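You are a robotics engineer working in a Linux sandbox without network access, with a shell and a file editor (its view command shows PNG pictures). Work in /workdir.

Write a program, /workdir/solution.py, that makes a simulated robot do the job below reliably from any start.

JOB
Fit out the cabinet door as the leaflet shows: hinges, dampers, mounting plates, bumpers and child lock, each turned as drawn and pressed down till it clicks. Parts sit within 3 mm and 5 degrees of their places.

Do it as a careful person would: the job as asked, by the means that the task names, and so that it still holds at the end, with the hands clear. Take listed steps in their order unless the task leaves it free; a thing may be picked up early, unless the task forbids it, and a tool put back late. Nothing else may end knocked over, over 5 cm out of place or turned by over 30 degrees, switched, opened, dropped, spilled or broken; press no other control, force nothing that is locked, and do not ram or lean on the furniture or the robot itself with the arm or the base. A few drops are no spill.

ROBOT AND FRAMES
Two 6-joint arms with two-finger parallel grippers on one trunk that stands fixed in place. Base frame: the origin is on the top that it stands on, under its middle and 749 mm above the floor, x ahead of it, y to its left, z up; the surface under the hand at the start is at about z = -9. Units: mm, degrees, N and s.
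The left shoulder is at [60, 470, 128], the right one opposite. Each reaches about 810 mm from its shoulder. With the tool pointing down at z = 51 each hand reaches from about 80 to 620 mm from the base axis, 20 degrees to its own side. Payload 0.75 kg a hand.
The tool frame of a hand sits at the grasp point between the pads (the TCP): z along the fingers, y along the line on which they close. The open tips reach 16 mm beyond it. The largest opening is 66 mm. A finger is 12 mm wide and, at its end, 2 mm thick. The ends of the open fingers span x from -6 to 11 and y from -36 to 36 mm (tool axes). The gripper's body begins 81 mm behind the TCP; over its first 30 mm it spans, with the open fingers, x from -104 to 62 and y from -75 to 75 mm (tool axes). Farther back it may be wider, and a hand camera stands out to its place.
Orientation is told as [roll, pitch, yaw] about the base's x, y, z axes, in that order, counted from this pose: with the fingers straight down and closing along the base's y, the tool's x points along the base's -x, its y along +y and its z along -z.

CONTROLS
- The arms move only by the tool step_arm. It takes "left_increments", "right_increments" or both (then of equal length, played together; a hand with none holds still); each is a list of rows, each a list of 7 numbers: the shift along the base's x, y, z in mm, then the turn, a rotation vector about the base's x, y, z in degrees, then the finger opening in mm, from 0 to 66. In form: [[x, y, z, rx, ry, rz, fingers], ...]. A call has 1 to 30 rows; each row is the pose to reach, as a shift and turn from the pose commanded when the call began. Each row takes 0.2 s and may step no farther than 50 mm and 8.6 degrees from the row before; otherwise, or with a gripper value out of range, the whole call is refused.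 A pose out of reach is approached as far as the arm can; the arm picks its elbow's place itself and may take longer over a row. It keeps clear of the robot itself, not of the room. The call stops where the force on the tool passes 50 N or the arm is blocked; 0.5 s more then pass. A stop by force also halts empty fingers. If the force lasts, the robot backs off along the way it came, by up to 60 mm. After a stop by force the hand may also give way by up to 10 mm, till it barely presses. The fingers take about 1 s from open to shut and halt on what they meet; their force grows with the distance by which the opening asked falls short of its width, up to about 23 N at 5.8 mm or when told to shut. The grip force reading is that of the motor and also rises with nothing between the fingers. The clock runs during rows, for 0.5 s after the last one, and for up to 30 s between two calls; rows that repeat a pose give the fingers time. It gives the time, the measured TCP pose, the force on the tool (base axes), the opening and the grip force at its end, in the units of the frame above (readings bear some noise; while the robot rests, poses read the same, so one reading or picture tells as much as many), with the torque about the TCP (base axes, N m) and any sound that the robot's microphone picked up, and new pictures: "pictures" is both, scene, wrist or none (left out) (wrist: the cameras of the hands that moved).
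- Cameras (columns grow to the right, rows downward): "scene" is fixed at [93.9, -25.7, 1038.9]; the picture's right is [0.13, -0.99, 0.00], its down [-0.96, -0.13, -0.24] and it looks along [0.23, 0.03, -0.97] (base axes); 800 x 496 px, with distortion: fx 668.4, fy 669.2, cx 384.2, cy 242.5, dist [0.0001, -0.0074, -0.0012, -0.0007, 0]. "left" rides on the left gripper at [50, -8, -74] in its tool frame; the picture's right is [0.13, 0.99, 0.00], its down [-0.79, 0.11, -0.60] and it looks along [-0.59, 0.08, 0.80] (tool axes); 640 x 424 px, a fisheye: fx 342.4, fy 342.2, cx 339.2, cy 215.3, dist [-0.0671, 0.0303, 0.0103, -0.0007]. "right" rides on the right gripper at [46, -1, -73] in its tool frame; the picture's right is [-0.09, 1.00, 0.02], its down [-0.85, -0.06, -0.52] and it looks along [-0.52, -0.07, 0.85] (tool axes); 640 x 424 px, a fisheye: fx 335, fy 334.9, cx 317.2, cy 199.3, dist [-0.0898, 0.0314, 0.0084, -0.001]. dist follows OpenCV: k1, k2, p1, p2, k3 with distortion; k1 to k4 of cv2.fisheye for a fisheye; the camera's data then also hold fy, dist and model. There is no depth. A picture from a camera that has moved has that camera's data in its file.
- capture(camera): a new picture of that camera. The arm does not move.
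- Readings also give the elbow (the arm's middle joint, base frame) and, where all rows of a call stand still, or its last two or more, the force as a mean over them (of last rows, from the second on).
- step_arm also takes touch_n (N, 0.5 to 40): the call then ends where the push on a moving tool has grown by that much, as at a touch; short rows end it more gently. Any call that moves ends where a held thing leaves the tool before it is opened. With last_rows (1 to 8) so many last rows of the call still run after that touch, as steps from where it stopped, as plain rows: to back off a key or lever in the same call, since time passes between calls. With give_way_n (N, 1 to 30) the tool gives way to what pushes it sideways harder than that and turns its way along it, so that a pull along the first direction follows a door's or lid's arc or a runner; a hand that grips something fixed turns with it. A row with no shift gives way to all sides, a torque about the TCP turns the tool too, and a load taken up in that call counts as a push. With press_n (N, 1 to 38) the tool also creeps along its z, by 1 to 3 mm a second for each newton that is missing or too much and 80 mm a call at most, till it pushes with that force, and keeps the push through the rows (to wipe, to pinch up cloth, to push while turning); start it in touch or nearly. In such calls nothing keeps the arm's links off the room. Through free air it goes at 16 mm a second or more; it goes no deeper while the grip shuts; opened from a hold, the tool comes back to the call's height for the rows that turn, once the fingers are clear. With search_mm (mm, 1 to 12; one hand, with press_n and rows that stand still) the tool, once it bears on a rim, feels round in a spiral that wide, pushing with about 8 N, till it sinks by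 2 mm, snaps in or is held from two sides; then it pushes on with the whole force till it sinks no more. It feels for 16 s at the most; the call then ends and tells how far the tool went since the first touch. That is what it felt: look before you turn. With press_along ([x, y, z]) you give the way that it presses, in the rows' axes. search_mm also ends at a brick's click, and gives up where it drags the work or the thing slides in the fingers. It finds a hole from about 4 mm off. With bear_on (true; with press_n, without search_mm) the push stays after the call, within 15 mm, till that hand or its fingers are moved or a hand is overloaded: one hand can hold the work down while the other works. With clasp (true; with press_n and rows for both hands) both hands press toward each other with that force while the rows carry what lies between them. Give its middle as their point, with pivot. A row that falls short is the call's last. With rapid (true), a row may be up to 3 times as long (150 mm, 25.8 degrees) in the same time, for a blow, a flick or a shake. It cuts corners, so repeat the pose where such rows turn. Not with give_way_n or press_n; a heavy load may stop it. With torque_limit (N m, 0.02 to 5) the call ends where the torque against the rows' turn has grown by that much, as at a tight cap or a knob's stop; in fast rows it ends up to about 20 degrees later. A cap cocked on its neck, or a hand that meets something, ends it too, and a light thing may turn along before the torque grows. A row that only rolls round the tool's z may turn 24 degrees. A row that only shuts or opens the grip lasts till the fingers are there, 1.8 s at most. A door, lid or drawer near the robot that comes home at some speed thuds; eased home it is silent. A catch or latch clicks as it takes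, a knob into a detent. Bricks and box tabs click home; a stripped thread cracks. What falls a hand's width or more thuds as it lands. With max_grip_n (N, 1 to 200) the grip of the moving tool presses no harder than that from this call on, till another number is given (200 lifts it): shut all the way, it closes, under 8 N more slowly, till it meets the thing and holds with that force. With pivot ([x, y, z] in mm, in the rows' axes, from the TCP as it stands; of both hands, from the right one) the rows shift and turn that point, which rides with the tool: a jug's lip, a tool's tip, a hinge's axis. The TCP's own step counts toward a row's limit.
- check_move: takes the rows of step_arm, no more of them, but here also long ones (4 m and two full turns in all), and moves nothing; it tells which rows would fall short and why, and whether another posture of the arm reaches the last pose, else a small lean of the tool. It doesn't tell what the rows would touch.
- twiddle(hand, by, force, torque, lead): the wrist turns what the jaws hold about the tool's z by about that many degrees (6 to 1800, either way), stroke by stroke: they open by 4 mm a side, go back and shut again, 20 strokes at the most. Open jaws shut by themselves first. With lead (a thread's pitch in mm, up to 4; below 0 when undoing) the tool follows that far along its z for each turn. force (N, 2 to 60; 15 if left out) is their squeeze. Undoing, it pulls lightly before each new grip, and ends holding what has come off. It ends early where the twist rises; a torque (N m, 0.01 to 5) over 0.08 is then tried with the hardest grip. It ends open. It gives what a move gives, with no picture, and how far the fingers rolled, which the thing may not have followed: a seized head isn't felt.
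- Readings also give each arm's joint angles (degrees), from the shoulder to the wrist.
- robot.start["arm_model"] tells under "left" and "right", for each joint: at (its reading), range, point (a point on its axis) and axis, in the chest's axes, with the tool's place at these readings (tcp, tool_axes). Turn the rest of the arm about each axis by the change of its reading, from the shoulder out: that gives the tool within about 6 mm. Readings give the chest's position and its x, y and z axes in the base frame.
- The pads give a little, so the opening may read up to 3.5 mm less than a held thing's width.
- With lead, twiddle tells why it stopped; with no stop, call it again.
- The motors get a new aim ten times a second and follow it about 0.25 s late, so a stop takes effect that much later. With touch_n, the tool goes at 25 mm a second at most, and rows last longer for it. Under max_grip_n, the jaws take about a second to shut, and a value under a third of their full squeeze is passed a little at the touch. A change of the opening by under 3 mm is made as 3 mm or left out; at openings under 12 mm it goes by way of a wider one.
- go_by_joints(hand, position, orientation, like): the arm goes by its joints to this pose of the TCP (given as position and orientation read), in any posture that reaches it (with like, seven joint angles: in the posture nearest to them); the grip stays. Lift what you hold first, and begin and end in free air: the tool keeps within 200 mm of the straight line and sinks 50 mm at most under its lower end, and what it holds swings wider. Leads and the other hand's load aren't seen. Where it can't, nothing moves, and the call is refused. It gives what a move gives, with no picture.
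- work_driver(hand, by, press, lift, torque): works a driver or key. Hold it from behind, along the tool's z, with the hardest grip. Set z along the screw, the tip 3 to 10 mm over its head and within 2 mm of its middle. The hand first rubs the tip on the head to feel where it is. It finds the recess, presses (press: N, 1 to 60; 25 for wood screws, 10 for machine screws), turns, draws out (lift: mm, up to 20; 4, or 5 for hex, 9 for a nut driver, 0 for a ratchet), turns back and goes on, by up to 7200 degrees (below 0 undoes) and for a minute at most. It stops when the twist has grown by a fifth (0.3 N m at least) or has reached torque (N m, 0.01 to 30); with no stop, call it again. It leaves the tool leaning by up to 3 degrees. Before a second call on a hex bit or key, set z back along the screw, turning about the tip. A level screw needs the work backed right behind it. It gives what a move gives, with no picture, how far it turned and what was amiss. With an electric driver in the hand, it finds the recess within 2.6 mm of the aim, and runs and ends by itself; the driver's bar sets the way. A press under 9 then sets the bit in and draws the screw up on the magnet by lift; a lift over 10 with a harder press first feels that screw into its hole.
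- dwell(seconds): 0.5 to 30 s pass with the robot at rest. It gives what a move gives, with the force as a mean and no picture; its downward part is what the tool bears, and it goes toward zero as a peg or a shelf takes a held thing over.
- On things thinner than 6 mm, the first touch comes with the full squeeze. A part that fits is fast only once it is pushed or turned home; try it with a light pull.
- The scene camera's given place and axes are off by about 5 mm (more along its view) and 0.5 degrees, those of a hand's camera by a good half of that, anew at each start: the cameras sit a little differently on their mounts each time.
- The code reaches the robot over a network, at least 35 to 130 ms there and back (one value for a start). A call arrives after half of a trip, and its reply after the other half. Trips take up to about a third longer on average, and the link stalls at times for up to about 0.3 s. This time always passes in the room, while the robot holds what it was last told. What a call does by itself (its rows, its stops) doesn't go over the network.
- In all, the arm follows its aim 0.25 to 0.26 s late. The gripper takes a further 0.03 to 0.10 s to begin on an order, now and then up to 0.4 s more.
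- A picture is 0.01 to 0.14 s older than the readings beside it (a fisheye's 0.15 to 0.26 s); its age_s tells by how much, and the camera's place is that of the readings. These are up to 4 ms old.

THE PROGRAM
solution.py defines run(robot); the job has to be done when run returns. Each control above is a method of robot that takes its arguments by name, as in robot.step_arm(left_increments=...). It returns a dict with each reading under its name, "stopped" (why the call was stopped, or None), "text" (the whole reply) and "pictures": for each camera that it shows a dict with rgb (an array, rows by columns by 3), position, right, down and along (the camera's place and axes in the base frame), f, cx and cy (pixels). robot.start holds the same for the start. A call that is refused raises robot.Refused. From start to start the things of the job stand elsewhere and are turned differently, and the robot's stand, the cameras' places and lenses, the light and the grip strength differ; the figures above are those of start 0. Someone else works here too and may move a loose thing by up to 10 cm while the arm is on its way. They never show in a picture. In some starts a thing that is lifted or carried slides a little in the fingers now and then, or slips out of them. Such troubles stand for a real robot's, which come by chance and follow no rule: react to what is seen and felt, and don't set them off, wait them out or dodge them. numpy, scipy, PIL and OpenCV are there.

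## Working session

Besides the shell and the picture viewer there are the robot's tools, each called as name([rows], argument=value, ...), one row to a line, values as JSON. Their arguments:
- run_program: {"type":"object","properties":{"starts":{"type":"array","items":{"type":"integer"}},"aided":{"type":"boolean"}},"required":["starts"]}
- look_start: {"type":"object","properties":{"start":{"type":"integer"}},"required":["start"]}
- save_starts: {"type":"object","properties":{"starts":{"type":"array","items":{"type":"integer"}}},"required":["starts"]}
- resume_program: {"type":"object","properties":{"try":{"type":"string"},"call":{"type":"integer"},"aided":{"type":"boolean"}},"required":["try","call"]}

Start 0 reads:
t: 0.0
left_position: [348.3, 46.1, 204.5]
left_orientation: [1.1, 0.8, -0.6]
left_wrist_force: [1.3, -2.3, 0.3]
left_ft_torque: [0.01, 0.01, 0.01]
left_finger_gap: 65.9
left_grasp_force: 0.1
left_joint angles: [55.8, 36.3, 0.0, 40.3, 0.1, 104.8, 55.2]
left_elbow: [187.0, 283.1, 334.8]
right_position: [353.0, -341.2, 252.5]
right_orientation: [-0.5, 1.1, 0.0]
right_wrist_force: [-0.5, 0.1, -0.2]
right_ft_torque: [0.02, 0.02, 0.02]
right_finger_gap: 65.9
right_grasp_force: 0.1
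right_joint angles: [23.8, -6.5, 0.0, 92.8, 0.0, 94.9, 23.7]
right_elbow: [83.1, -459.9, 433.2]
chest position: [-0.1, -0.1, 128.1]
chest axes: [[1.0, -0.0004, 0.0], [0.0004, 1.0, 0.0], [0.0, 0.0, 1.0]]
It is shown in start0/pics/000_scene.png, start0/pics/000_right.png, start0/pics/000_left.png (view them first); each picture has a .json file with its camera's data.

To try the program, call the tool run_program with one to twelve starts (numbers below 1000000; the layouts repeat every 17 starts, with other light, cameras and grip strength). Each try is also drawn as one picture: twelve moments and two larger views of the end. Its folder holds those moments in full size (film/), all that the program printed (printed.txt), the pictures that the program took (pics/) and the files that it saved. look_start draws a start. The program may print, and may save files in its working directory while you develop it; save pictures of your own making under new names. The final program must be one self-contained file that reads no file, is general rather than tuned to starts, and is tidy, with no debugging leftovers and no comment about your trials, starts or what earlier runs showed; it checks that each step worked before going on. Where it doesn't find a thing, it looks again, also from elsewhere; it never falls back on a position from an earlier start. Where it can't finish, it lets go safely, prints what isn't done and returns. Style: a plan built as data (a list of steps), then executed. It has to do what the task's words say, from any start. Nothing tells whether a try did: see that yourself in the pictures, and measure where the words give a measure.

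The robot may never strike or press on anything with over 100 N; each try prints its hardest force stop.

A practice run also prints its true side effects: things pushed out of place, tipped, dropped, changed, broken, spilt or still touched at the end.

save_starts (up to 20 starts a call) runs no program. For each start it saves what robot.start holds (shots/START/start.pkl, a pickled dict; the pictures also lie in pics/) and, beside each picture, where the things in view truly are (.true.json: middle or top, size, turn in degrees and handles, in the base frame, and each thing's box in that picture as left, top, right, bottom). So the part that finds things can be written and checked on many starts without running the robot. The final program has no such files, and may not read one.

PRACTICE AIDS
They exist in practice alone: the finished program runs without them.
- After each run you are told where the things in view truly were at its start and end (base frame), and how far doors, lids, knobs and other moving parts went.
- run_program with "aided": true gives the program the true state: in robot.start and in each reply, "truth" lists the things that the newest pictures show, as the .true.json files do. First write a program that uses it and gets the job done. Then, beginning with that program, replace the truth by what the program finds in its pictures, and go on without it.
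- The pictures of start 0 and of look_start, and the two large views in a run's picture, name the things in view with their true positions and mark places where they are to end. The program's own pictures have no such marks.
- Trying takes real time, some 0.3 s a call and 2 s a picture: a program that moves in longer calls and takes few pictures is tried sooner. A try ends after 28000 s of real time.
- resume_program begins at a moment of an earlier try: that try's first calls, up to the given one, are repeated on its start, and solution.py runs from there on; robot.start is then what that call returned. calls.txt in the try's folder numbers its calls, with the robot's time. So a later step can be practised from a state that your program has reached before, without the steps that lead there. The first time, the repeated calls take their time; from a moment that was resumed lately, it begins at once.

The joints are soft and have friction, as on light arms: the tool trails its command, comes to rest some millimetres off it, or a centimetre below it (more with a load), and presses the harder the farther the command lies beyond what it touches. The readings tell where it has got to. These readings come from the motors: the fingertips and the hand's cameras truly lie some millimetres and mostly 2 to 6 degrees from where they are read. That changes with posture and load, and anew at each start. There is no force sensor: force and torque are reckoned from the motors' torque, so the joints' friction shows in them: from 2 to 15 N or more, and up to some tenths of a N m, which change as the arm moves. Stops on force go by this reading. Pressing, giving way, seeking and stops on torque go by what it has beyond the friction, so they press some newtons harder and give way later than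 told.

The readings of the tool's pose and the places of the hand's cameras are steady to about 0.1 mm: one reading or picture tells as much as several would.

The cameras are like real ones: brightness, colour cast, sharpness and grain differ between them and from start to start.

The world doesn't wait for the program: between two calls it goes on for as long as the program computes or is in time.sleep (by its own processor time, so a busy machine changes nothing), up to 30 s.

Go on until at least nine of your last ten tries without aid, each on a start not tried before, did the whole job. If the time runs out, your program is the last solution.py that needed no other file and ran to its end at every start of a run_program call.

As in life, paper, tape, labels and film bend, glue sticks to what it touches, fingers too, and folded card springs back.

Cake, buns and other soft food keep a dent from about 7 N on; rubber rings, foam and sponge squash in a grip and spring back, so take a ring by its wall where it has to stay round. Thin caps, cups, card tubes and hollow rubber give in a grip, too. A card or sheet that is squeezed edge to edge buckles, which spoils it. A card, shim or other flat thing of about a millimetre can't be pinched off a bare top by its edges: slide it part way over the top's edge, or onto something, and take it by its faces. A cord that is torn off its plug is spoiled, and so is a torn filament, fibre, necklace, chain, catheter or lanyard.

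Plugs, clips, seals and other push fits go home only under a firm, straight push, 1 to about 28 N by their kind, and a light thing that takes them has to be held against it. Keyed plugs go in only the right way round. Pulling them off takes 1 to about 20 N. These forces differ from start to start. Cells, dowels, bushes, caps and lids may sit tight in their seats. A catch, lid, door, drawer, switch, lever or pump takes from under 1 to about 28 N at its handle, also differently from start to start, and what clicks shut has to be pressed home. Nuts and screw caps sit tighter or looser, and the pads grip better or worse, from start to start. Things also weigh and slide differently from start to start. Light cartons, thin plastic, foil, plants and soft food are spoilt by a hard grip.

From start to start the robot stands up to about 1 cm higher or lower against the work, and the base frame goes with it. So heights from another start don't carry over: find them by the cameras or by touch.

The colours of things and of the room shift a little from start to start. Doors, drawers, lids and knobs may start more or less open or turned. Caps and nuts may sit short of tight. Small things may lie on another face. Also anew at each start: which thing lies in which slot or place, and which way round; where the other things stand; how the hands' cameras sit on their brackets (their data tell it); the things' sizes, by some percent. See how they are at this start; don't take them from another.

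```bash
cd /workdir; ls -laR . | head -50; cat start0/pics/*.json; nproc; python3 -V
```

```text
.:
total 16
drwxr-xr-x  4 agent agent 4096 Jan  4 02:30 .
drwxr-xr-x 22 root  root  4096 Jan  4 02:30 ..
drwxr-xr-x  2 agent agent 4096 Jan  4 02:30 pics
drwxr-xr-x  3 agent agent 4096 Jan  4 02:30 start0

./pics:
total 8
drwxr-xr-x 2 agent agent 4096 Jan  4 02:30 .
drwxr-xr-x 4 agent agent 4096 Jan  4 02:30 ..

./start0:
total 12
drwxr-xr-x 3 agent agent 4096 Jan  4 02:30 .
drwxr-xr-x 4 agent agent 4096 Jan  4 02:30 ..
drwxr-xr-x 2 agent agent 4096 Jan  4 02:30 pics

./start0/pics:
total 1200
drwxr-xr-x 2 agent agent   4096 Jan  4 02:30 .
drwxr-xr-x 3 agent agent   4096 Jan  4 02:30 ..
-rw-r--r-- 1 agent agent    269 Jan  1  1970 000_left.json
-rw-r--r-- 1 agent agent 322653 Jan  1  1970 000_left.png
-rw-r--r-- 1 agent agent    274 Jan  1  1970 000_right.json
-rw-r--r-- 1 agent agent 366890 Jan  1  1970 000_right.png
-rw-r--r-- 1 agent agent    273 Jan  1  1970 000_scene.json
-rw-r--r-- 1 agent agent 512019 Jan  1  1970 000_scene.png
{"position": [299.3, 37.8, 278.9], "right": [-0.124, 0.9921, 0.0192], "down": [0.8035, 0.089, 0.5887], "along": [0.5823, 0.0885, -0.8081], "f": 342.4, "cx": 339.2, "cy": 215.3, "fy": 342.2, "dist": [-0.0671, 0.0303, 0.0103, -0.0007], "model": "fisheye", "age_s": 0.178}{"position": [308.6, -340.9, 326.6], "right": [0.0868, 0.9956, -0.0339], "down": [0.8621, -0.0579, 0.5033], "along": [0.4991, -0.0729, -0.8635], "f": 335.0, "cx": 317.2, "cy": 199.3, "fy": 334.9, "dist": [-0.0898, 0.0314, 0.0084, -0.001], "model": "fisheye", "age_s": 0.225}{"position": [93.9, -25.7, 1038.9], "right": [0.1325, -0.9912, 0.0], "down": [-0.9634, -0.1288, -0.2351], "along": [0.233, 0.0312, -0.972], "f": 668.4, "cx": 384.2, "cy": 242.5, "fy": 669.2, "dist": [0.0001, -0.0074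, -0.0012, -0.0007, 0], "model": "radial", "age_s": 0.016}2
Python 3.13.15
```

View /workdir/start0/pics/000_scene.png

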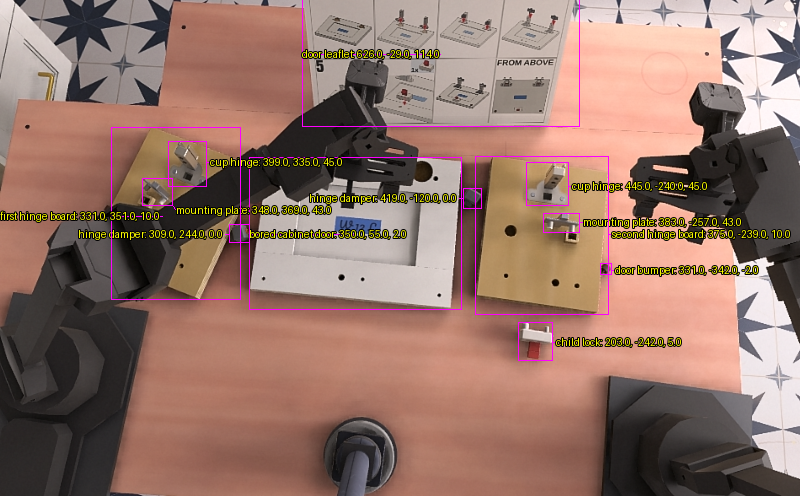

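View /workdir/start0/pics/000_left.png

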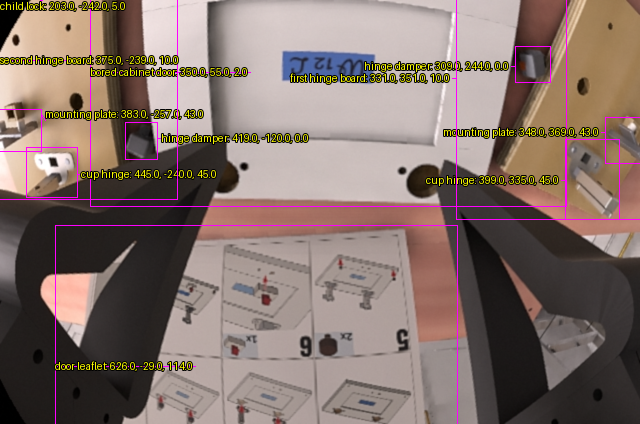

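View /workdir/start0/pics/000_right.png

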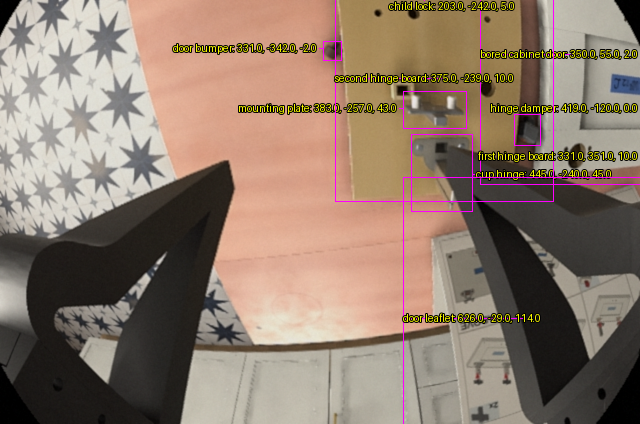

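save_starts(starts=[0,1,2,3,4,5,6,7,8,9,10,11,12,13,14,15,16])

```text
shots/0: start.pkl, pics/000_scene.true.json, pics/000_right.true.json, pics/000_left.true.json
shots/1: start.pkl, pics/000_scene.true.json, pics/000_right.true.json, pics/000_left.true.json
shots/2: start.pkl, pics/000_scene.true.json, pics/000_right.true.json, pics/000_left.true.json
shots/3: start.pkl, pics/000_scene.true.json, pics/000_right.true.json, pics/000_left.true.json
shots/4: start.pkl, pics/000_scene.true.json, pics/000_right.true.json, pics/000_left.true.json
shots/5: start.pkl, pics/000_scene.true.json, pics/000_right.true.json, pics/000_left.true.json
shots/6: start.pkl, pics/000_scene.true.json, pics/000_right.true.json, pics/000_left.true.json
shots/7: start.pkl, pics/000_scene.true.json, pics/000_right.true.json, pics/000_left.true.json
shots/8: start.pkl, pics/000_scene.true.json, pics/000_right.true.json, pics/000_left.true.json
shots/9: start.pkl, pics/000_scene.true.json, pics/000_right.true.json, pics/000_left.true.json
shots/10: start.pkl, pics/000_scene.true.json, pics/000_right.true.json, pics/000_left.true.json
shots/11: start.pkl, pics/000_scene.true.json, pics/000_right.true.json, pics/000_left.true.json
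shots/12: start.pkl, pics/000_scene.true.json, pics/000_right.true.json, pics/000_left.true.json
shots/13: start.pkl, pics/000_scene.true.json, pics/000_right.true.json, pics/000_left.true.json
shots/14: start.pkl, pics/000_scene.true.json, pics/000_right.true.json, pics/000_left.true.json
shots/15: start.pkl, pics/000_scene.true.json, pics/000_right.true.json, pics/000_left.true.json
shots/16: start.pkl, pics/000_scene.true.json, pics/000_right.true.json, pics/000_left.true.json
```

look_start(start=1)

```text
t: 0.0
left_position: [284.5, 46.3, 262.3]
left_orientation: [1.2, 0.7, -0.4]
left_wrist_force: [0.3, -1.8, 1.3]
left_ft_torque: [0.03, 0.03, 0.0]
left_finger_gap: 66.0
left_grasp_force: 0.1
left_joint angles: [62.0, 30.5, 0.0, 38.9, 0.1, 112.0, 61.7]
left_elbow: [155.0, 290.0, 356.0]
right_position: [327.3, -259.7, 259.0]
right_orientation: [-0.7, 1.0, 0.2]
right_wrist_force: [0.9, -0.5, 0.5]
right_ft_torque: [-0.03, -0.06, -0.01]
right_finger_gap: 66.0
right_grasp_force: 0.0
right_joint angles: [38.2, -2.6, 0.0, 87.2, 0.1, 96.6, 37.9]
right_elbow: [96.0, -441.9, 429.9]
chest position: [-0.0, -0.1, 128.1]
chest axes: [[1.0, 0.0, 0.0], [0.0, 1.0, 0.0], [0.0, 0.0, 1.0]]
pictures: runs/002_start1/pics/000_scene.png, runs/002_start1/pics/000_right.png, runs/002_start1/pics/000_left.png
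```

```bash
cd /workdir; ls shots/0 shots/0/pics; cat shots/0/pics/000_scene.true.json; echo; python3 -c "
import pickle
d=pickle.load(open('shots/0/start.pkl','rb'))
for k,v in d.items():
    if k!='pictures': print(k,v)
for k,v in d['pictures'].items(): print(k,{a:b for a,b in v.items() if a!='rgb'})
"; pip list 2>/dev/null; free -g; which gcc g++ clang
```

```text
shots/0:
pics
start.pkl

shots/0/pics:
000_left.json
000_left.png
000_left.true.json
000_right.json
000_right.png
000_right.true.json
000_scene.json
000_scene.png
000_scene.true.json
{"time_s": 0.0, "things": [{"name": "bored cabinet door", "centre": [350.0, 55.0, 2.0], "size": [313.0, 240.0, 22.0], "yaw": -88.0, "tilt": 0, "foot_top_z": [-9.0, 13.0], "box": [249, 157, 461, 309]}, {"name": "cup hinge", "centre": [399.0, 335.0, 45.0], "size": [65.0, 43.0, 80.0], "yaw": -104.0, "tilt": 1, "foot_top_z": [4.0, 85.0], "box": [168, 141, 206, 186]}, {"name": "cup hinge", "centre": [445.0, -240.0, 45.0], "size": [65.0, 43.0, 80.0], "yaw": -90.0, "tilt": 1, "foot_top_z": [4.0, 85.0], "box": [526, 162, 568, 205]}, {"name": "hinge damper", "centre": [309.0, 244.0, 0.0], "size": [25.0, 22.0, 28.0], "yaw": -155.0, "tilt": 73, "foot_top_z": [-15.0, 15.0], "box": [229, 224, 249, 242]}, {"name": "hinge damper", "centre": [419.0, -120.0, 0.0], "size": [25.0, 22.0, 28.0], "yaw": -113.0, "tilt": 73, "foot_top_z": [-15.0, 15.0], "box": [463, 188, 481, 208]}, {"name": "mounting plate", "centre": [348.0, 369.0, 43.0], "size": [52.0, 21.0, 54.0], "yaw": 58.0, "tilt": 0, "foot_top_z": [16.0, 70.0], "box": [142, 178, 172, 205]}, {"name": "mounting plate", "centre": [383.0, -257.0, 43.0], "size": [52.0, 21.0, 54.0], "yaw": 88.0, "tilt": 0, "foot_top_z": [16.0, 70.0], "box": [543, 213, 579, 232]}, {"name": "door bumper", "centre": [331.0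, -342.0, -2.0], "size": [15.0, 15.0, 18.0], "yaw": -40.0, "tilt": 92, "foot_top_z": [-9.0, 6.0], "box": [600, 263, 611, 274]}, {"name": "child lock", "centre": [203.0, -242.0, 5.0], "size": [48.0, 27.0, 52.0], "yaw": -91.0, "tilt": 90, "foot_top_z": [-9.0, 18.0], "box": [518, 322, 552, 360]}, {"name": "second hinge board", "centre": [375.0, -239.0, 10.0], "size": [188.0, 230.0, 38.0], "yaw": -90.0, "tilt": 0, "foot_top_z": [-9.0, 29.0], "box": [475, 156, 608, 314]}, {"name": "door leaflet", "centre": [626.0, -29.0, 114.0], "size": [389.0, 178.0, 246.0], "yaw": -82.0, "tilt": 0, "foot_top_z": [-9.0, 237.0], "box": [302, -21, 579, 126]}, {"name": "first hinge board", "centre": [331.0, 351.0, 10.0], "size": [188.0, 230.0, 38.0], "yaw": -104.0, "tilt": 0, "foot_top_z": [-9.0, 29.0], "box": [111, 127, 240, 299]}]}
stopped None
text t: 0.0
left_position: [348.3, 46.1, 204.5]
left_orientation: [1.1, 0.8, -0.6]
left_wrist_force: [1.3, -2.3, 0.3]
left_ft_torque: [0.01, 0.01, 0.01]
left_finger_gap: 65.9
left_grasp_force: 0.1
left_joint angles: [55.8, 36.3, 0.0, 40.3, 0.1, 104.8, 55.2]
left_elbow: [187.0, 283.1, 334.8]
right_position: [353.0, -341.2, 252.5]
right_orientation: [-0.5, 1.1, 0.0]
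right_wrist_force: [-0.5, 0.1, -0.2]
right_ft_torque: [0.02, 0.02, 0.02]
right_finger_gap: 65.9
right_grasp_force: 0.1
right_joint angles: [23.8, -6.5, 0.0, 92.8, 0.0, 94.9, 23.7]
right_elbow: [83.1, -459.9, 433.2]
chest position: [-0.1, -0.1, 128.1]
chest axes: [[1.0, -0.0004, 0.0], [0.0004, 1.0, 0.0], [0.0, 0.0, 1.0]]
t 0.0
left_position [348.3, 46.1, 204.5]
left_orientation [1.1, 0.8, -0.6]
left_wrist_force [1.3, -2.3, 0.3]
left_ft_torque [0.01, 0.01, 0.01]
left_finger_gap 65.9
left_grasp_force 0.1
left_joint angles [55.8, 36.3, 0.0, 40.3, 0.1, 104.8, 55.2]
left_elbow [187.0, 283.1, 334.8]
right_position [353.0, -341.2, 252.5]
right_orientation [-0.5, 1.1, 0.0]
right_wrist_force [-0.5, 0.1, -0.2]
right_ft_torque [0.02, 0.02, 0.02]
right_finger_gap 65.9
right_grasp_force 0.1
right_joint angles [23.8, -6.5, 0.0, 92.8, 0.0, 94.9, 23.7]
right_elbow [83.1, -459.9, 433.2]
chest position [-0.1, -0.1, 128.1]
chest axes [[1.0, -0.0004, 0.0], [0.0004, 1.0, 0.0], [0.0, 0.0, 1.0]]
arm_model {'left': {'at': [55.76, 36.31, 0.0, 40.25, 0.09, 104.84, 55.15], 'range': [[-175.0, 175.0], [-104.0, 70.0], [0.0, 0.0], [2.0, 178.0], [-175.0, 175.0], [-105.0, 126.0], [-175.0, 175.0]], 'point': [[60.0, 470.0, -48.0], [60.0, 470.0, 0.0], [60.0, 470.0, 0.0], [187.0, 283.5, 206.5], [296.4, 122.7, 253.0], [351.1, 42.3, 276.3], [349.6, 44.3, 171.5]], 'axis': [[0.0, 0.0, -1.0], [0.8267, 0.5627, 0.0], [0.0, 0.0, 0.0], [0.8267, 0.5627, 0.0], [-0.5473, 0.804, -0.2324], [0.8269, 0.5624, -0.0015], [0.015, -0.0194, 0.9997]], 'slides': [False, False, False, False, False, False, False], 'tcp': [348.2, 46.1, 76.6], 'tool_axes': [[-0.9998, 0.01, 0.0144], [0.0103, 0.9998, 0.0192], [-0.0142, 0.0194, -0.9997]]}, 'right': {'at': [23.8, -6.54, 0.0, 92.84, -0.04, 94.93, 23.69], 'range': [[-175.0, 175.0], [-104.0,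 70.0], [0.0, 0.0], [2.0, 178.0], [-175.0, 175.0], [-105.0, 126.0], [-175.0, 175.0]], 'point': [[60.0, -470.0, -48.0], [60.0, -470.0, 0.0], [60.0, -470.0, 0.0], [82.9, -459.9, 304.9], [265.5, -379.4, 317.8], [356.8, -339.1, 324.2], [354.8, -340.1, 219.5]], 'axis': [[0.0, 0.0, 1.0], [-0.4035, 0.915, 0.0], [0.0, 0.0, 0.0], [-0.4035, 0.915, 0.0], [0.9131, 0.4027, 0.0645], [-0.4035, 0.915, -0.0007], [-0.0193, -0.0093, -0.9998]], 'slides': [False, False, False, False, False, False, False], 'tcp': [353.0, -341.0, 124.5], 'tool_axes': [[-0.9998, -0.001, 0.0186], [-0.0012, 1.0, -0.0093], [-0.0185, -0.0093, -0.9998]]}}
scene {'position': array([  93.9,  -25.7, 1038.9]), 'right': array([ 0.1325, -0.9912,  0.    ]), 'down': array([-0.9634, -0.1288, -0.2351]), 'along': array([ 0.233 ,  0.0312, -0.972 ]), 'f': 668.4, 'cx': 384.2, 'cy': 242.5, 'fy': 669.2, 'dist': array([ 0.0001, -0.0074, -0.0012, -0.0007,  0.    ]), 'model': 'radial', 'age_s': 0.016}
right {'position': array([ 308.6, -340.9,  326.6]), 'right': array([ 0.0868,  0.9956, -0.0339]), 'down': array([ 0.8621, -0.0579,  0.5033]), 'along': array([ 0.4991, -0.0729, -0.8635]), 'f': 335.0, 'cx': 317.2, 'cy': 199.3, 'fy': 334.9, 'dist': array([-0.0898,  0.0314,  0.0084, -0.001 ]), 'model': 'fisheye', 'age_s': 0.225}
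left {'position': array([299.3,  37.8, 278.9]), 'right': array([-0.124 ,  0.9921,  0.0192]), 'down': array([0.8035, 0.089 , 0.5887]), 'along': array([ 0.5823,  0.0885, -0.8081]), 'f': 342.4, 'cx': 339.2, 'cy': 215.3, 'fy': 342.2, 'dist': array([-0.0671,  0.0303,  0.0103, -0.0007]), 'model': 'fisheye', 'age_s': 0.178}
               total        used        free      shared  buff/cache   available
Mem:               3           0           3           0           0           3
Swap:              0           0           0which: no gcc in (/usr/local/sbin:/usr/local/bin:/usr/sbin:/usr/bin:/sbin:/bin)
which: no g++ in (/usr/local/sbin:/usr/local/bin:/usr/sbin:/usr/bin:/sbin:/bin)
which: no clang in (/usr/local/sbin:/usr/local/bin:/usr/sbin:/usr/bin:/sbin:/bin)
```

View /workdir/runs/002_start1/pics/000_scene.png

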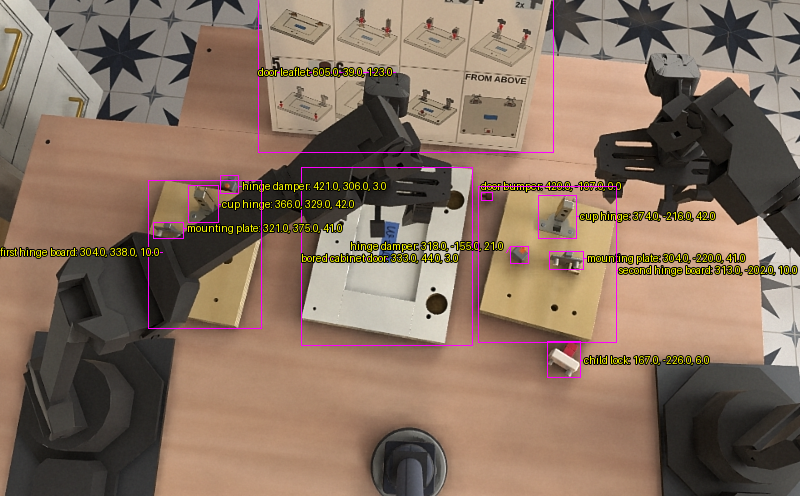

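```bash
cd /workdir; python3 -c "
import json,numpy,scipy,cv2,PIL
print(numpy.__version__,scipy.__version__,cv2.__version__,PIL.__version__)
for s in range(17):
    seen={}
    for c in ['scene','left','right']:
        d=json.load(open(f'shots/{s}/pics/000_{c}.true.json'))
        for t in d['things']:
            seen[(t['name'],tuple(t['centre']))]=t
        if set(d)-{'time_s','things'}: print(d.keys())
    print('--',s)
    for k in sorted(seen):
        t=seen[k]; print(' ',t['name'][:12].ljust(12),[int(x) for x in t['centre']],[int(x) for x in t['size']],int(t['yaw']),t['tilt'],{a:b for a,b in t.items() if a not in('name','centre','size','yaw','tilt','box','foot_top_z')} or '')
"
```

```text
2.3.5 1.16.1 4.12.0 12.3.0
-- 0
  bored cabine [350, 55, 2] [313, 240, 22] -88 0 
  child lock   [203, -242, 5] [48, 27, 52] -91 90 
  cup hinge    [399, 335, 45] [65, 43, 80] -104 1 
  cup hinge    [445, -240, 45] [65, 43, 80] -90 1 
  door bumper  [331, -342, -2] [15, 15, 18] -40 92 
  door leaflet [626, -29, 114] [389, 178, 246] -82 0 
  first hinge  [331, 351, 10] [188, 230, 38] -104 0 
  hinge damper [309, 244, 0] [25, 22, 28] -155 73 
  hinge damper [419, -120, 0] [25, 22, 28] -113 73 
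  mounting pla [348, 369, 43] [52, 21, 54] 58 0 
  mounting pla [383, -257, 43] [52, 21, 54] 88 0 
  second hinge [375, -239, 10] [188, 230, 38] -90 0 
-- 1
  bored cabine [333, 44, 3] [283, 217, 20] 173 0 
  child lock   [167, -226, 6] [43, 25, 47] 60 90 
  cup hinge    [366, 329, 42] [59, 39, 73] -98 1 
  cup hinge    [374, -216, 42] [59, 39, 73] -103 1 
  door bumper  [276, 445, 1] [13, 13, 16] 78 180 
  door bumper  [420, -107, 0] [13, 13, 16] -9 92 
  door leaflet [605, 39, 123] [411, 189, 260] -93 0 
  first hinge  [304, 338, 10] [170, 208, 34] -98 0 
  hinge damper [318, -155, 21] [23, 20, 25] -130 0 
  hinge damper [421, 306, 3] [23, 20, 25] -108 90 
  mounting pla [304, -220, 41] [47, 19, 49] 84 0 
  mounting pla [321, 375, 41] [47, 19, 49] 80 0 
  second hinge [313, -202, 10] [170, 208, 34] -103 0 
-- 2
  bored cabine [273, -39, 1] [305, 234, 21] 86 0 
  child lock   [211, -338, 30] [47, 26, 51] -91 0 
  cup hinge    [356, -301, 43] [63, 42, 78] -91 1 
  cup hinge    [378, 245, 43] [63, 42, 78] -102 1 
  door bumper  [213, -247, 15] [14, 14, 17] 149 0 
  door bumper  [227, 225, 15] [14, 14, 17] 117 0 
  door leaflet [557, -181, 115] [395, 181, 249] -96 0 
  first hinge  [312, 259, 9] [183, 223, 37] -102 0 
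  hinge damper [255, 146, 1] [24, 22, 27] 90 90 
  hinge damper [419, -265, 1] [24, 22, 27] 83 90 
  mounting pla [300, -338, 41] [51, 21, 53] 91 0 
  mounting pla [315, 315, 41] [51, 21, 53] -107 0 
  second hinge [288, -299, 9] [183, 223, 37] -91 0 
-- 3
  bored cabine [313, 44, 4] [303, 232, 21] -3 0 
  child lock   [184, -364, 7] [46, 26, 51] 147 90 
  cup hinge    [357, -220, 46] [63, 41, 78] -82 1 
  cup hinge    [387, 293, 46] [63, 41, 78] -103 1 
  door bumper  [216, -136, 1] [14, 14, 17] -166 92 
  door bumper  [236, 276, 18] [14, 14, 17] -75 0 
  door leaflet [599, 5, 122] [406, 186, 256] -94 0 
  first hinge  [322, 308, 12] [182, 222, 36] -103 0 
  hinge damper [248, -363, 7] [24, 22, 27] -12 180 
  hinge damper [253, 189, 7] [24, 22, 27] -8 180 
  mounting pla [307, -258, 44] [51, 21, 53] 108 0 
  mounting pla [348, 340, 44] [51, 21, 53] 51 0 
  second hinge [290, -228, 12] [182, 222, 36] -84 0 
-- 4
  bored cabine [320, 14, 4] [291, 223, 20] -88 0 
  child lock   [311, -388, 10] [45, 25, 48] -1 121 
  cup hinge    [336, 267, 44] [60, 40, 75] -90 1 
  cup hinge    [379, -280, 44] [60, 40, 75] -90 1 
  door bumper  [198, 220, 17] [14, 14, 16] -66 0 
  door bumper  [241, -232, 17] [14, 14, 16] -24 0 
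  first hinge  [272, 268, 11] [175, 213, 35] -90 0 
  hinge damper [368, 407, 2] [23, 21, 26] 178 73 
  hinge damper [387, -177, 5] [23, 21, 26] -18 90 
  mounting pla [283, 317, 42] [48, 20, 50] 93 0 
  mounting pla [299, -339, 42] [48, 20, 50] 73 0 
  second hinge [314, -280, 11] [175, 213, 35] -90 0 
-- 5
  bored cabine [379, 40, 3] [321, 246, 22] -90 0 
  child lock   [222, -379, 6] [49, 28, 54] -29 90 
  cup hinge    [431, -237, 47] [66, 44, 82] -94 1 
  door bumper  [489, -308, 0] [15, 15, 18] 132 92 
  door leaflet [627, -59, 115] [388, 178, 245] -93 0 
  first hinge  [395, 354, 12] [193, 236, 39] -82 0 
  hinge damper [361, -138, 32] [26, 23, 29] 35 0 
  hinge damper [420, 214, 4] [26, 23, 29] 91 90 
  mounting pla [369, -273, 46] [54, 22, 56] 82 0 
  mounting pla [401, 388, 46] [54, 22, 56] 78 0 
  second hinge [360, -234, 12] [193, 236, 39] -92 0 
-- 6
  bored cabine [350, 85, 4] [302, 232, 21] -82 0 
  child lock   [499, -277, 32] [46, 26, 50] -123 0 
  cup hinge    [406, 355, 45] [62, 41, 78] -85 1 
  cup hinge    [453, -193, 45] [62, 41, 78] -87 1 
  door bumper  [362, 453, 0] [14, 14, 17] 70 92 
  door bumper  [410, -90, 0] [14, 14, 17] 82 92 
  door leaflet [634, 9, 118] [395, 181, 250] -85 0 
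  first hinge  [338, 350, 11] [181, 221, 36] -85 0 
  hinge damper [168, 233, 2] [24, 22, 27] -79 73 
  hinge damper [239, -283, 7] [24, 22, 27] -82 180 
  mounting pla [319, 408, 44] [50, 21, 52] 72 0 
  mounting pla [396, -226, 44] [50, 21, 52] 96 0 
  second hinge [386, -198, 11] [181, 221, 36] -85 0 
-- 7
  bored cabine [345, 53, 2] [320, 245, 22] -85 0 
  child lock   [304, -279, 32] [49, 28, 53] -83 0 
  cup hinge    [248, 417, 15] [66, 44, 82] -32 85 
  cup hinge    [449, -217, 45] [66, 44, 82] -83 1 
  door bumper  [439, -114, -1] [15, 15, 18] -71 180 
  door leaflet [616, 60, 115] [393, 180, 248] -86 0 
  first hinge  [307, 312, 10] [192, 234, 38] -85 0 
  hinge damper [366, -174, 22] [26, 23, 29] 174 0 
  hinge damper [395, 178, 22] [26, 23, 29] 88 73 
  mounting pla [306, 354, 44] [53, 22, 55] -85 0 
  mounting pla [383, -245, 44] [53, 22, 55] 106 0 
  second hinge [378, -226, 10] [192, 234, 38] -83 0 
-- 8
  bored cabine [377, 76, 4] [318, 243, 22] -179 0 
  child lock   [287, -337, 7] [49, 28, 53] -125 90 
  cup hinge    [396, 374, 48] [66, 43, 81] -89 1 
  cup hinge    [417, -232, 48] [66, 43, 81] -96 1 
  door bumper  [346, -172, 16] [15, 15, 18] -171 58 
  door bumper  [361, 220, 1] [15, 15, 18] 74 92 
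  door leaflet [644, 11, 117] [393, 180, 248] -90 0 
  first hinge  [325, 373, 12] [191, 233, 38] -89 0 
  hinge damper [319, -368, 3] [25, 23, 29] 43 73 
  hinge damper [463, 349, 5] [25, 23, 29] -2 90 
  mounting pla [349, 409, 46] [53, 22, 55] 72 0 
  mounting pla [360, -245, 46] [53, 22, 55] 69 0 
  second hinge [347, -224, 12] [191, 233, 38] -96 0 
-- 9
  bored cabine [334, 38, 2] [301, 231, 21] -83 0 
  child lock   [237, -325, 4] [46, 26, 50] 89 90 
  cup hinge    [387, 347, 43] [62, 41, 77] -75 1 
  cup hinge    [420, -217, 43] [62, 41, 77] -76 1 
  door bumper  [225, 234, -2] [14, 14, 17] -110 92 
  door bumper  [232, -242, -2] [14, 14, 17] 115 92 
  door leaflet [629, -6, 123] [418, 192, 264] -85 0 
  first hinge  [322, 330, 9] [181, 221, 36] -75 0 
  hinge damper [218, 421, 2] [24, 22, 27] 66 90 
  hinge damper [463, -140, 2] [24, 22, 27] -7 90 
  mounting pla [312, 387, 41] [50, 21, 52] 100 0 
  mounting pla [358, -289, 41] [50, 21, 52] 91 0 
  second hinge [355, -233, 9] [181, 221, 36] -76 0 
-- 10
  bored cabine [194, 27, 9] [285, 218, 20] -98 0 
  child lock   [179, -264, 36] [44, 25, 47] -92 0 
  cup hinge    [315, -230, 48] [59, 39, 73] -92 1 
  cup hinge    [350, 311, 48] [59, 39, 73] -94 1 
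  door bumper  [244, 412, 6] [13, 13, 16] -14 92 
  door bumper  [371, -283, 6] [13, 13, 16] 24 92 
  first hinge  [286, 314, 16] [171, 209, 34] -93 0 
  hinge damper [188, -331, 9] [23, 20, 26] 171 90 
  hinge damper [400, 225, 9] [23, 20, 26] -22 90 
  mounting pla [245, -288, 47] [47, 19, 49] 104 0 
  mounting pla [296, 335, 47] [47, 19, 49] 74 0 
  second hinge [252, -228, 16] [171, 209, 34] -92 0 
-- 11
  bored cabine [292, 25, 2] [307, 235, 21] -92 0 
  child lock   [198, -264, 31] [47, 27, 51] -107 0 
  cup hinge    [349, -267, 44] [63, 42, 79] -107 1 
  cup hinge    [379, 305, 44] [63, 42, 79] -97 1 
  door bumper  [229, -338, -2] [14, 14, 17] -55 92 
  door bumper  [229, 272, 16] [14, 14, 17] 110 0 
  first hinge  [311, 313, 10] [184, 225, 37] -97 0 
  hinge damper [161, -212, 2] [25, 22, 28] -109 90 
  hinge damper [309, 445, 2] [25, 22, 28] 18 90 
  mounting pla [279, -258, 42] [51, 21, 53] 85 0 
  mounting pla [326, 337, 42] [51, 21, 53] 93 0 
  second hinge [283, -247, 10] [184, 225, 37] -107 0 
-- 12
  bored cabine [403, 64, 5] [303, 232, 21] -82 0 
  child lock   [295, -269, 34] [46, 26, 51] -85 0 
  cup hinge    [361, 346, 46] [63, 41, 78] -88 1 
  cup hinge    [434, -216, 46] [63, 41, 78] -83 1 
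  door bumper  [332, -126, 1] [14, 14, 17] 41 92 
  door bumper  [430, 346, 1] [14, 14, 17] 71 92 
  door leaflet [640, 24, 121] [401, 184, 253] -84 0 
  first hinge  [293, 344, 12] [182, 222, 36] -88 0 
  hinge damper [288, 293, 24] [24, 22, 27] 111 0 
  hinge damper [516, -206, 8] [24, 22, 27] 99 180 
  mounting pla [277, 369, 45] [51, 21, 53] 94 0 
  mounting pla [375, -270, 45] [51, 21, 53] 91 0 
  second hinge [367, -222, 12] [182, 222, 36] -85 0 
-- 13
  bored cabine [399, 99, 9] [311, 239, 22] -80 0 
  child lock   [266, -185, 12] [48, 27, 52] 103 90 
  cup hinge    [406, 367, 52] [64, 43, 80] -91 1 
  cup hinge    [479, -162, 52] [64, 43, 80] -77 1 
  door bumper  [209, 351, 5] [15, 15, 18] -1 92 
  door bumper  [309, -298, 5] [15, 15, 18] -54 92 
  door leaflet [638, 135, 123] [395, 181, 250] -85 0 
  first hinge  [337, 368, 17] [187, 228, 37] -91 0 
  hinge damper [312, 256, 9] [25, 22, 28] 107 90 
  hinge damper [445, -293, 9] [25, 22, 28] 91 90 
  mounting pla [349, 392, 50] [52, 21, 54] 81 0 
  mounting pla [425, -199, 50] [52, 21, 54] 103 0 
  second hinge [411, -175, 17] [187, 228, 37] -79 0 
-- 14
  bored cabine [292, 43, 9] [302, 232, 21] -10 0 
  child lock   [135, -321, 12] [46, 26, 50] -86 90 
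  cup hinge    [395, -343, 10] [62, 41, 78] 134 108 
  cup hinge    [447, 277, 22] [62, 41, 78] -144 84 
  door bumper  [158, -274, 6] [14, 14, 17] -160 92 
  door bumper  [243, 360, 6] [14, 14, 17] -170 92 
  first hinge  [355, 314, 17] [181, 221, 36] -21 0 
  hinge damper [216, -120, 12] [24, 22, 27] -86 180 
  hinge damper [400, 290, 28] [24, 22, 27] 0 0 
  mounting pla [300, 331, 49] [50, 21, 52] 155 0 
  mounting pla [309, -275, 49] [50, 21, 52] 92 0 
  second hinge [281, -240, 17] [181, 221, 36] -83 0 
-- 15
  bored cabine [341, 24, 3] [320, 246, 22] -85 0 
  child lock   [272, -286, 33] [49, 28, 53] -85 0 
  cup hinge    [375, 290, 46] [66, 44, 82] -87 1 
  cup hinge    [473, -172, 16] [66, 44, 82] -137 85 
  door bumper  [407, -222, 13] [15, 15, 18] -5 92 
  door bumper  [444, 216, -1] [15, 15, 18] -148 92 
  first hinge  [303, 287, 11] [192, 235, 38] -87 0 
  hinge damper [264, -363, 3] [26, 23, 29] -125 90 
  hinge damper [403, 403, 3] [26, 23, 29] -107 90 
  mounting pla [296, 351, 45] [53, 22, 56] 80 0 
  mounting pla [346, -300, 45] [53, 22, 56] 108 0 
  second hinge [349, -237, 11] [192, 235, 38] -85 0 
-- 16
  bored cabine [328, 83, 10] [297, 228, 21] -180 0 
  child lock   [220, -268, 38] [46, 26, 50] -82 0 
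  cup hinge    [369, 341, 51] [61, 41, 76] -79 1 
  cup hinge    [399, -121, 21] [61, 41, 76] 11 90 
  door bumper  [296, -320, 8] [14, 14, 17] -155 180 
  door bumper  [301, 228, 7] [14, 14, 17] -93 92 
  door leaflet [582, -51, 123] [391, 179, 247] -92 0 
  first hinge  [304, 332, 18] [178, 218, 36] -82 0 
  hinge damper [309, 435, 12] [24, 21, 27] -5 90 
  hinge damper [363, -321, 10] [24, 21, 27] -17 90 
  mounting pla [309, -241, 49] [50, 20, 51] 114 0 
  mounting pla [315, 379, 49] [50, 20, 51] 97 0 
  second hinge [287, -219, 18] [178, 218, 36] -82 0 
```

```bash
cd /workdir; mkdir -p tmp; python3 -c "
import cv2,numpy as np
ims=[cv2.imread(f'shots/{s}/pics/000_scene.png')[0:420,40:760] for s in range(2,8)]
cv2.imwrite('tmp/m.png',np.vstack([np.hstack(ims[i:i+2]) for i in range(0,6,2)]))
"
```

```text
(no output)
```

View /workdir/tmp/m.png

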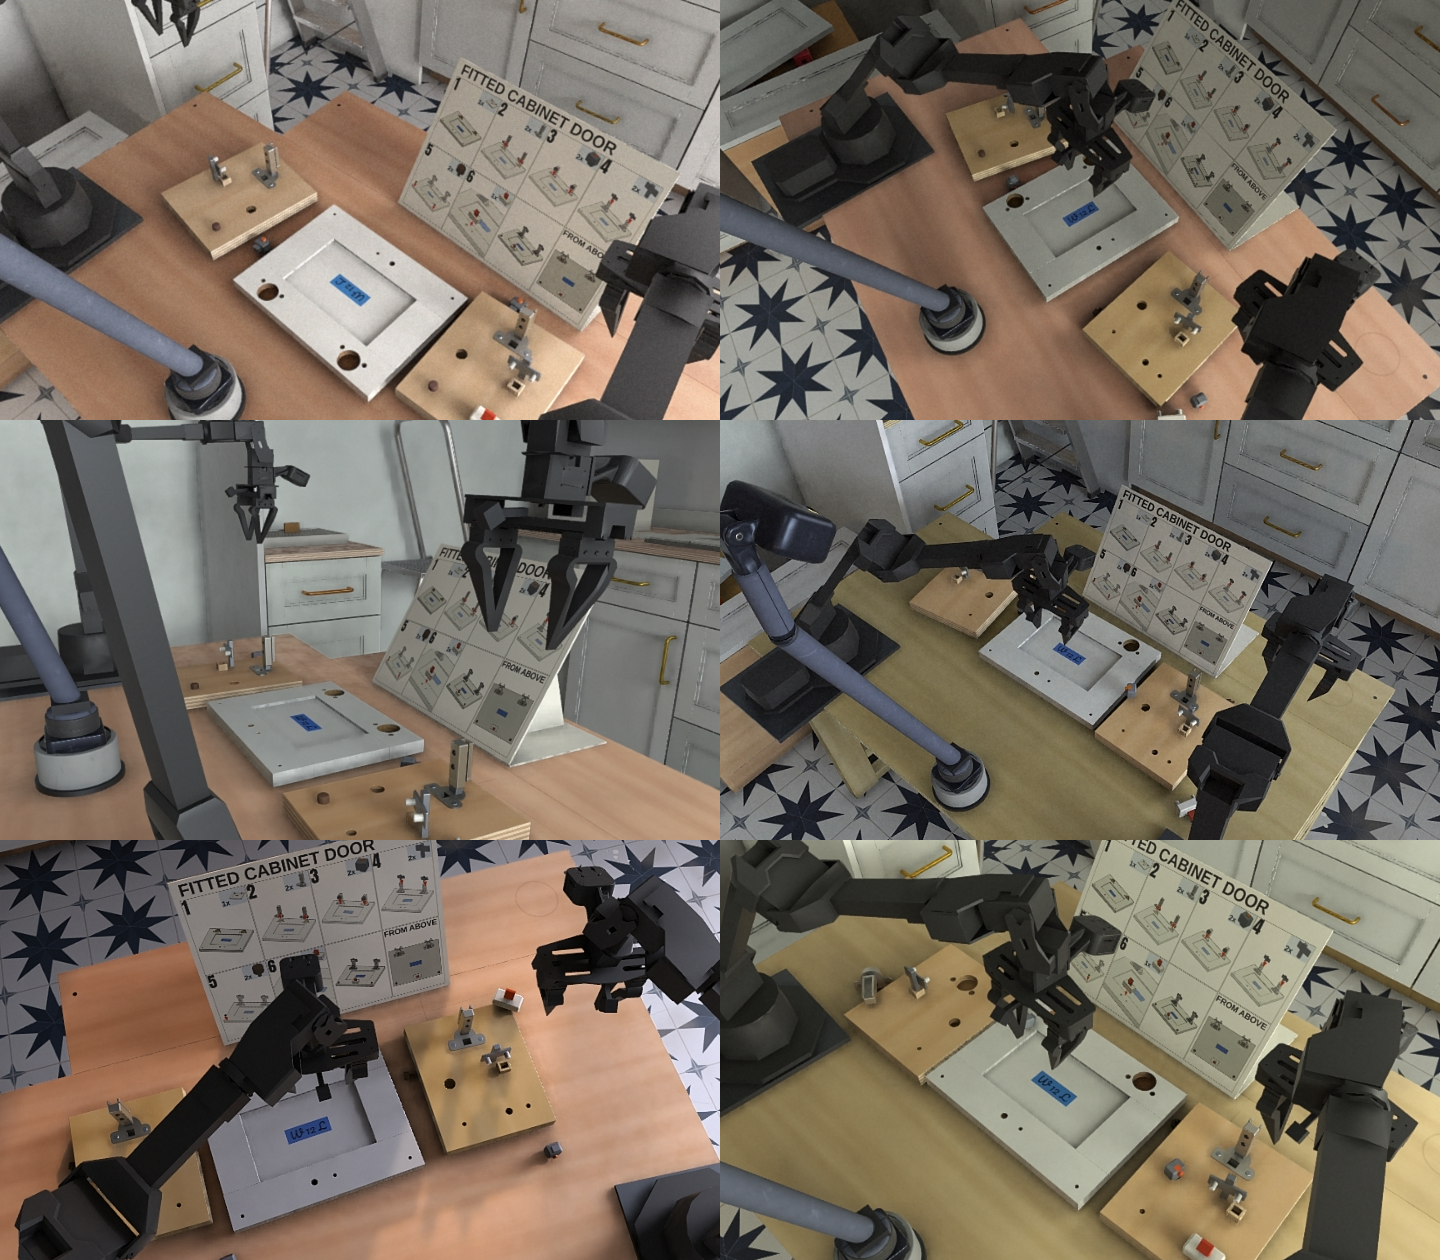

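```bash
cd /workdir; python3 -c "
import cv2,numpy as np,json
ims=[cv2.resize(cv2.imread(f'shots/{s}/pics/000_scene.png'),(600,372),interpolation=cv2.INTER_AREA) for s in range(8,17)]
cv2.imwrite('tmp/m.png',np.vstack([np.hstack(ims[i:i+3]) for i in range(0,9,3)]))
import pickle
for s in range(17):
    d=pickle.load(open(f'shots/{s}/start.pkl','rb'))
    p=d['pictures']['scene']
    print(s,p['position'],p['f'],p['rgb'].shape,d['left_position'],d['right_position'],d['pictures']['left']['rgb'].shape,d['pictures']['left']['f'])
"
```

```text
0 [  93.9  -25.7 1038.9] 668.4 (496, 800, 3) [348.3, 46.1, 204.5] [353.0, -341.2, 252.5] (424, 640, 3) 342.4
1 [ 26.   14.  992.9] 661.8 (496, 800, 3) [284.5, 46.3, 262.3] [327.3, -259.7, 259.0] (424, 640, 3) 320.8
2 [-183.  -453.6  855.1] 640.5 (496, 800, 3) [394.2, 468.8, 227.2] [307.0, -452.5, 234.9] (424, 640, 3) 361.1
3 [ -33.1 -415.6  894.4] 540.1 (496, 800, 3) [287.1, -4.0, 207.1] [283.5, -387.9, 238.2] (424, 640, 3) 334.3
4 [  -4.3 -818.6  369.3] 642.6 (496, 800, 3) [395.0, 470.2, 243.3] [348.3, -414.2, 250.2] (424, 640, 3) 349.6
5 [-343.5 -587.1 1126.6] 661.8 (496, 800, 3) [287.2, 2.8, 205.8] [395.6, -435.6, 263.0] (424, 640, 3) 321.8
6 [ -12.9   47.3 1043.2] 695.5 (496, 800, 3) [347.2, 56.7, 206.4] [362.3, -290.5, 267.8] (424, 640, 3) 343.6
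7 [ -22.3 -398.7  814.2] 648.7 (496, 800, 3) [286.8, 9.6, 204.3] [399.3, -303.1, 205.5] (424, 640, 3) 354.1
8 [-248.8 -448.   723.6] 670.6 (496, 800, 3) [391.0, 610.6, 204.2] [384.2, -306.4, 257.6] (424, 640, 3) 362.1
9 [-116.  -496.8  740.6] 668.4 (496, 800, 3) [348.9, 42.8, 204.3] [327.9, -259.7, 284.3] (424, 640, 3) 343.3
10 [-356.  -413.   720.6] 648.7 (496, 800, 3) [394.1, 471.6, 201.8] [272.2, -318.5, 334.4] (424, 640, 3) 342.0
11 [-269.7 -418.3  931.1] 642.7 (496, 800, 3) [411.6, 559.9, 194.9] [377.7, -467.5, 300.4] (424, 640, 3) 320.9
12 [   7.8 -810.6  961.7] 681.8 (496, 800, 3) [286.4, 17.7, 208.1] [270.3, -228.9, 319.4] (424, 640, 3) 316.2
13 [ 99.2 650.2 738.4] 508.7 (496, 800, 3) [286.9, -0.1, 212.1] [310.7, -281.2, 334.4] (424, 640, 3) 338.7
14 [-520.8 -736.2  801.1] 675.1 (496, 800, 3) [396.0, 471.5, 286.1] [348.1, -414.1, 292.9] (424, 640, 3) 331.9
15 [ -321.5 -1126.2  1297.2] 681.8 (496, 800, 3) [395.5, 469.7, 286.6] [375.2, -431.3, 293.4] (424, 640, 3) 343.6
16 [-132.6 -453.5  789.2] 601.9 (496, 800, 3) [401.9, 592.7, 207.9] [302.8, -289.8, 330.2] (424, 640, 3) 330.9
```

View /workdir/tmp/m.png

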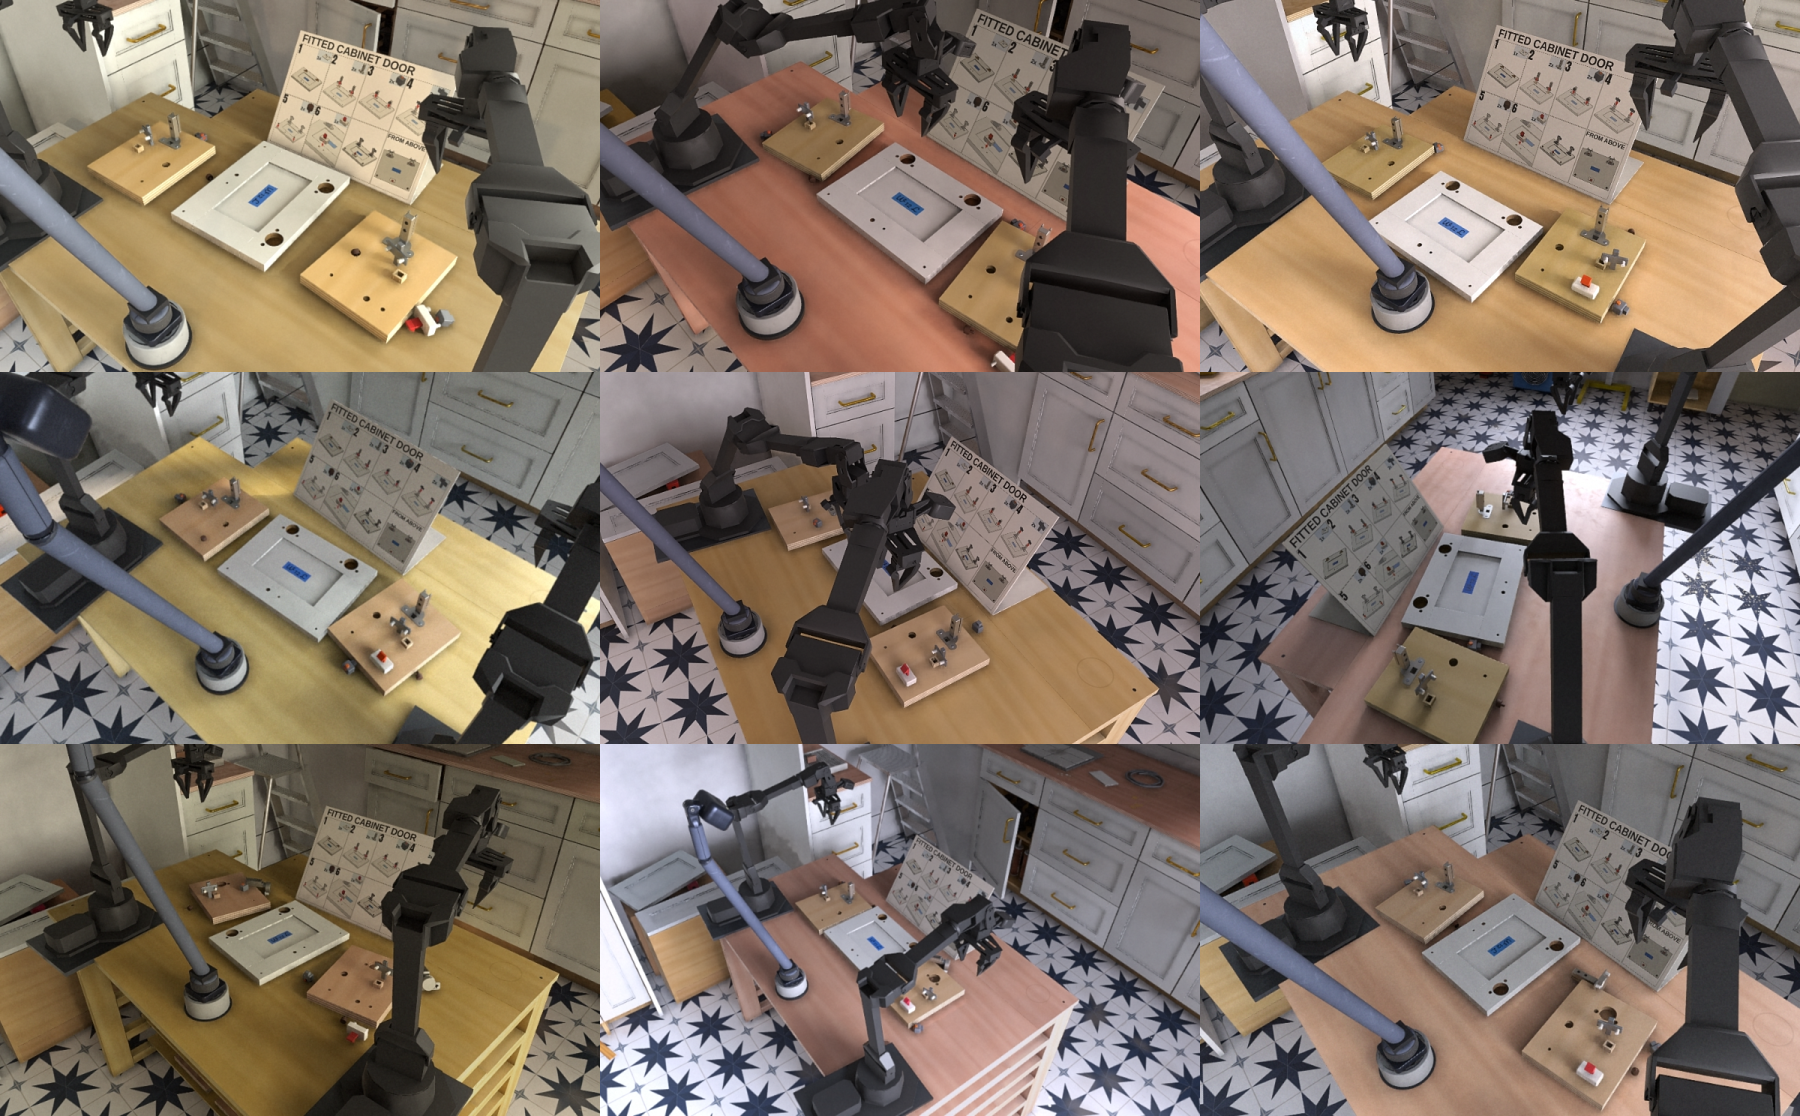

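save_starts(starts=[17,18,19,20,21,24,31,34,35])

```text
shots/17: start.pkl, pics/000_scene.true.json, pics/000_right.true.json, pics/000_left.true.json
shots/18: start.pkl, pics/000_scene.true.json, pics/000_right.true.json, pics/000_left.true.json
shots/19: start.pkl, pics/000_scene.true.json, pics/000_right.true.json, pics/000_left.true.json
shots/20: start.pkl, pics/000_scene.true.json, pics/000_right.true.json, pics/000_left.true.json
shots/21: start.pkl, pics/000_scene.true.json, pics/000_right.true.json, pics/000_left.true.json
shots/24: start.pkl, pics/000_scene.true.json, pics/000_right.true.json, pics/000_left.true.json
shots/31: start.pkl, pics/000_scene.true.json, pics/000_right.true.json, pics/000_left.true.json
shots/34: start.pkl, pics/000_scene.true.json, pics/000_right.true.json, pics/000_left.true.json
shots/35: start.pkl, pics/000_scene.true.json, pics/000_right.true.json, pics/000_left.true.json
```

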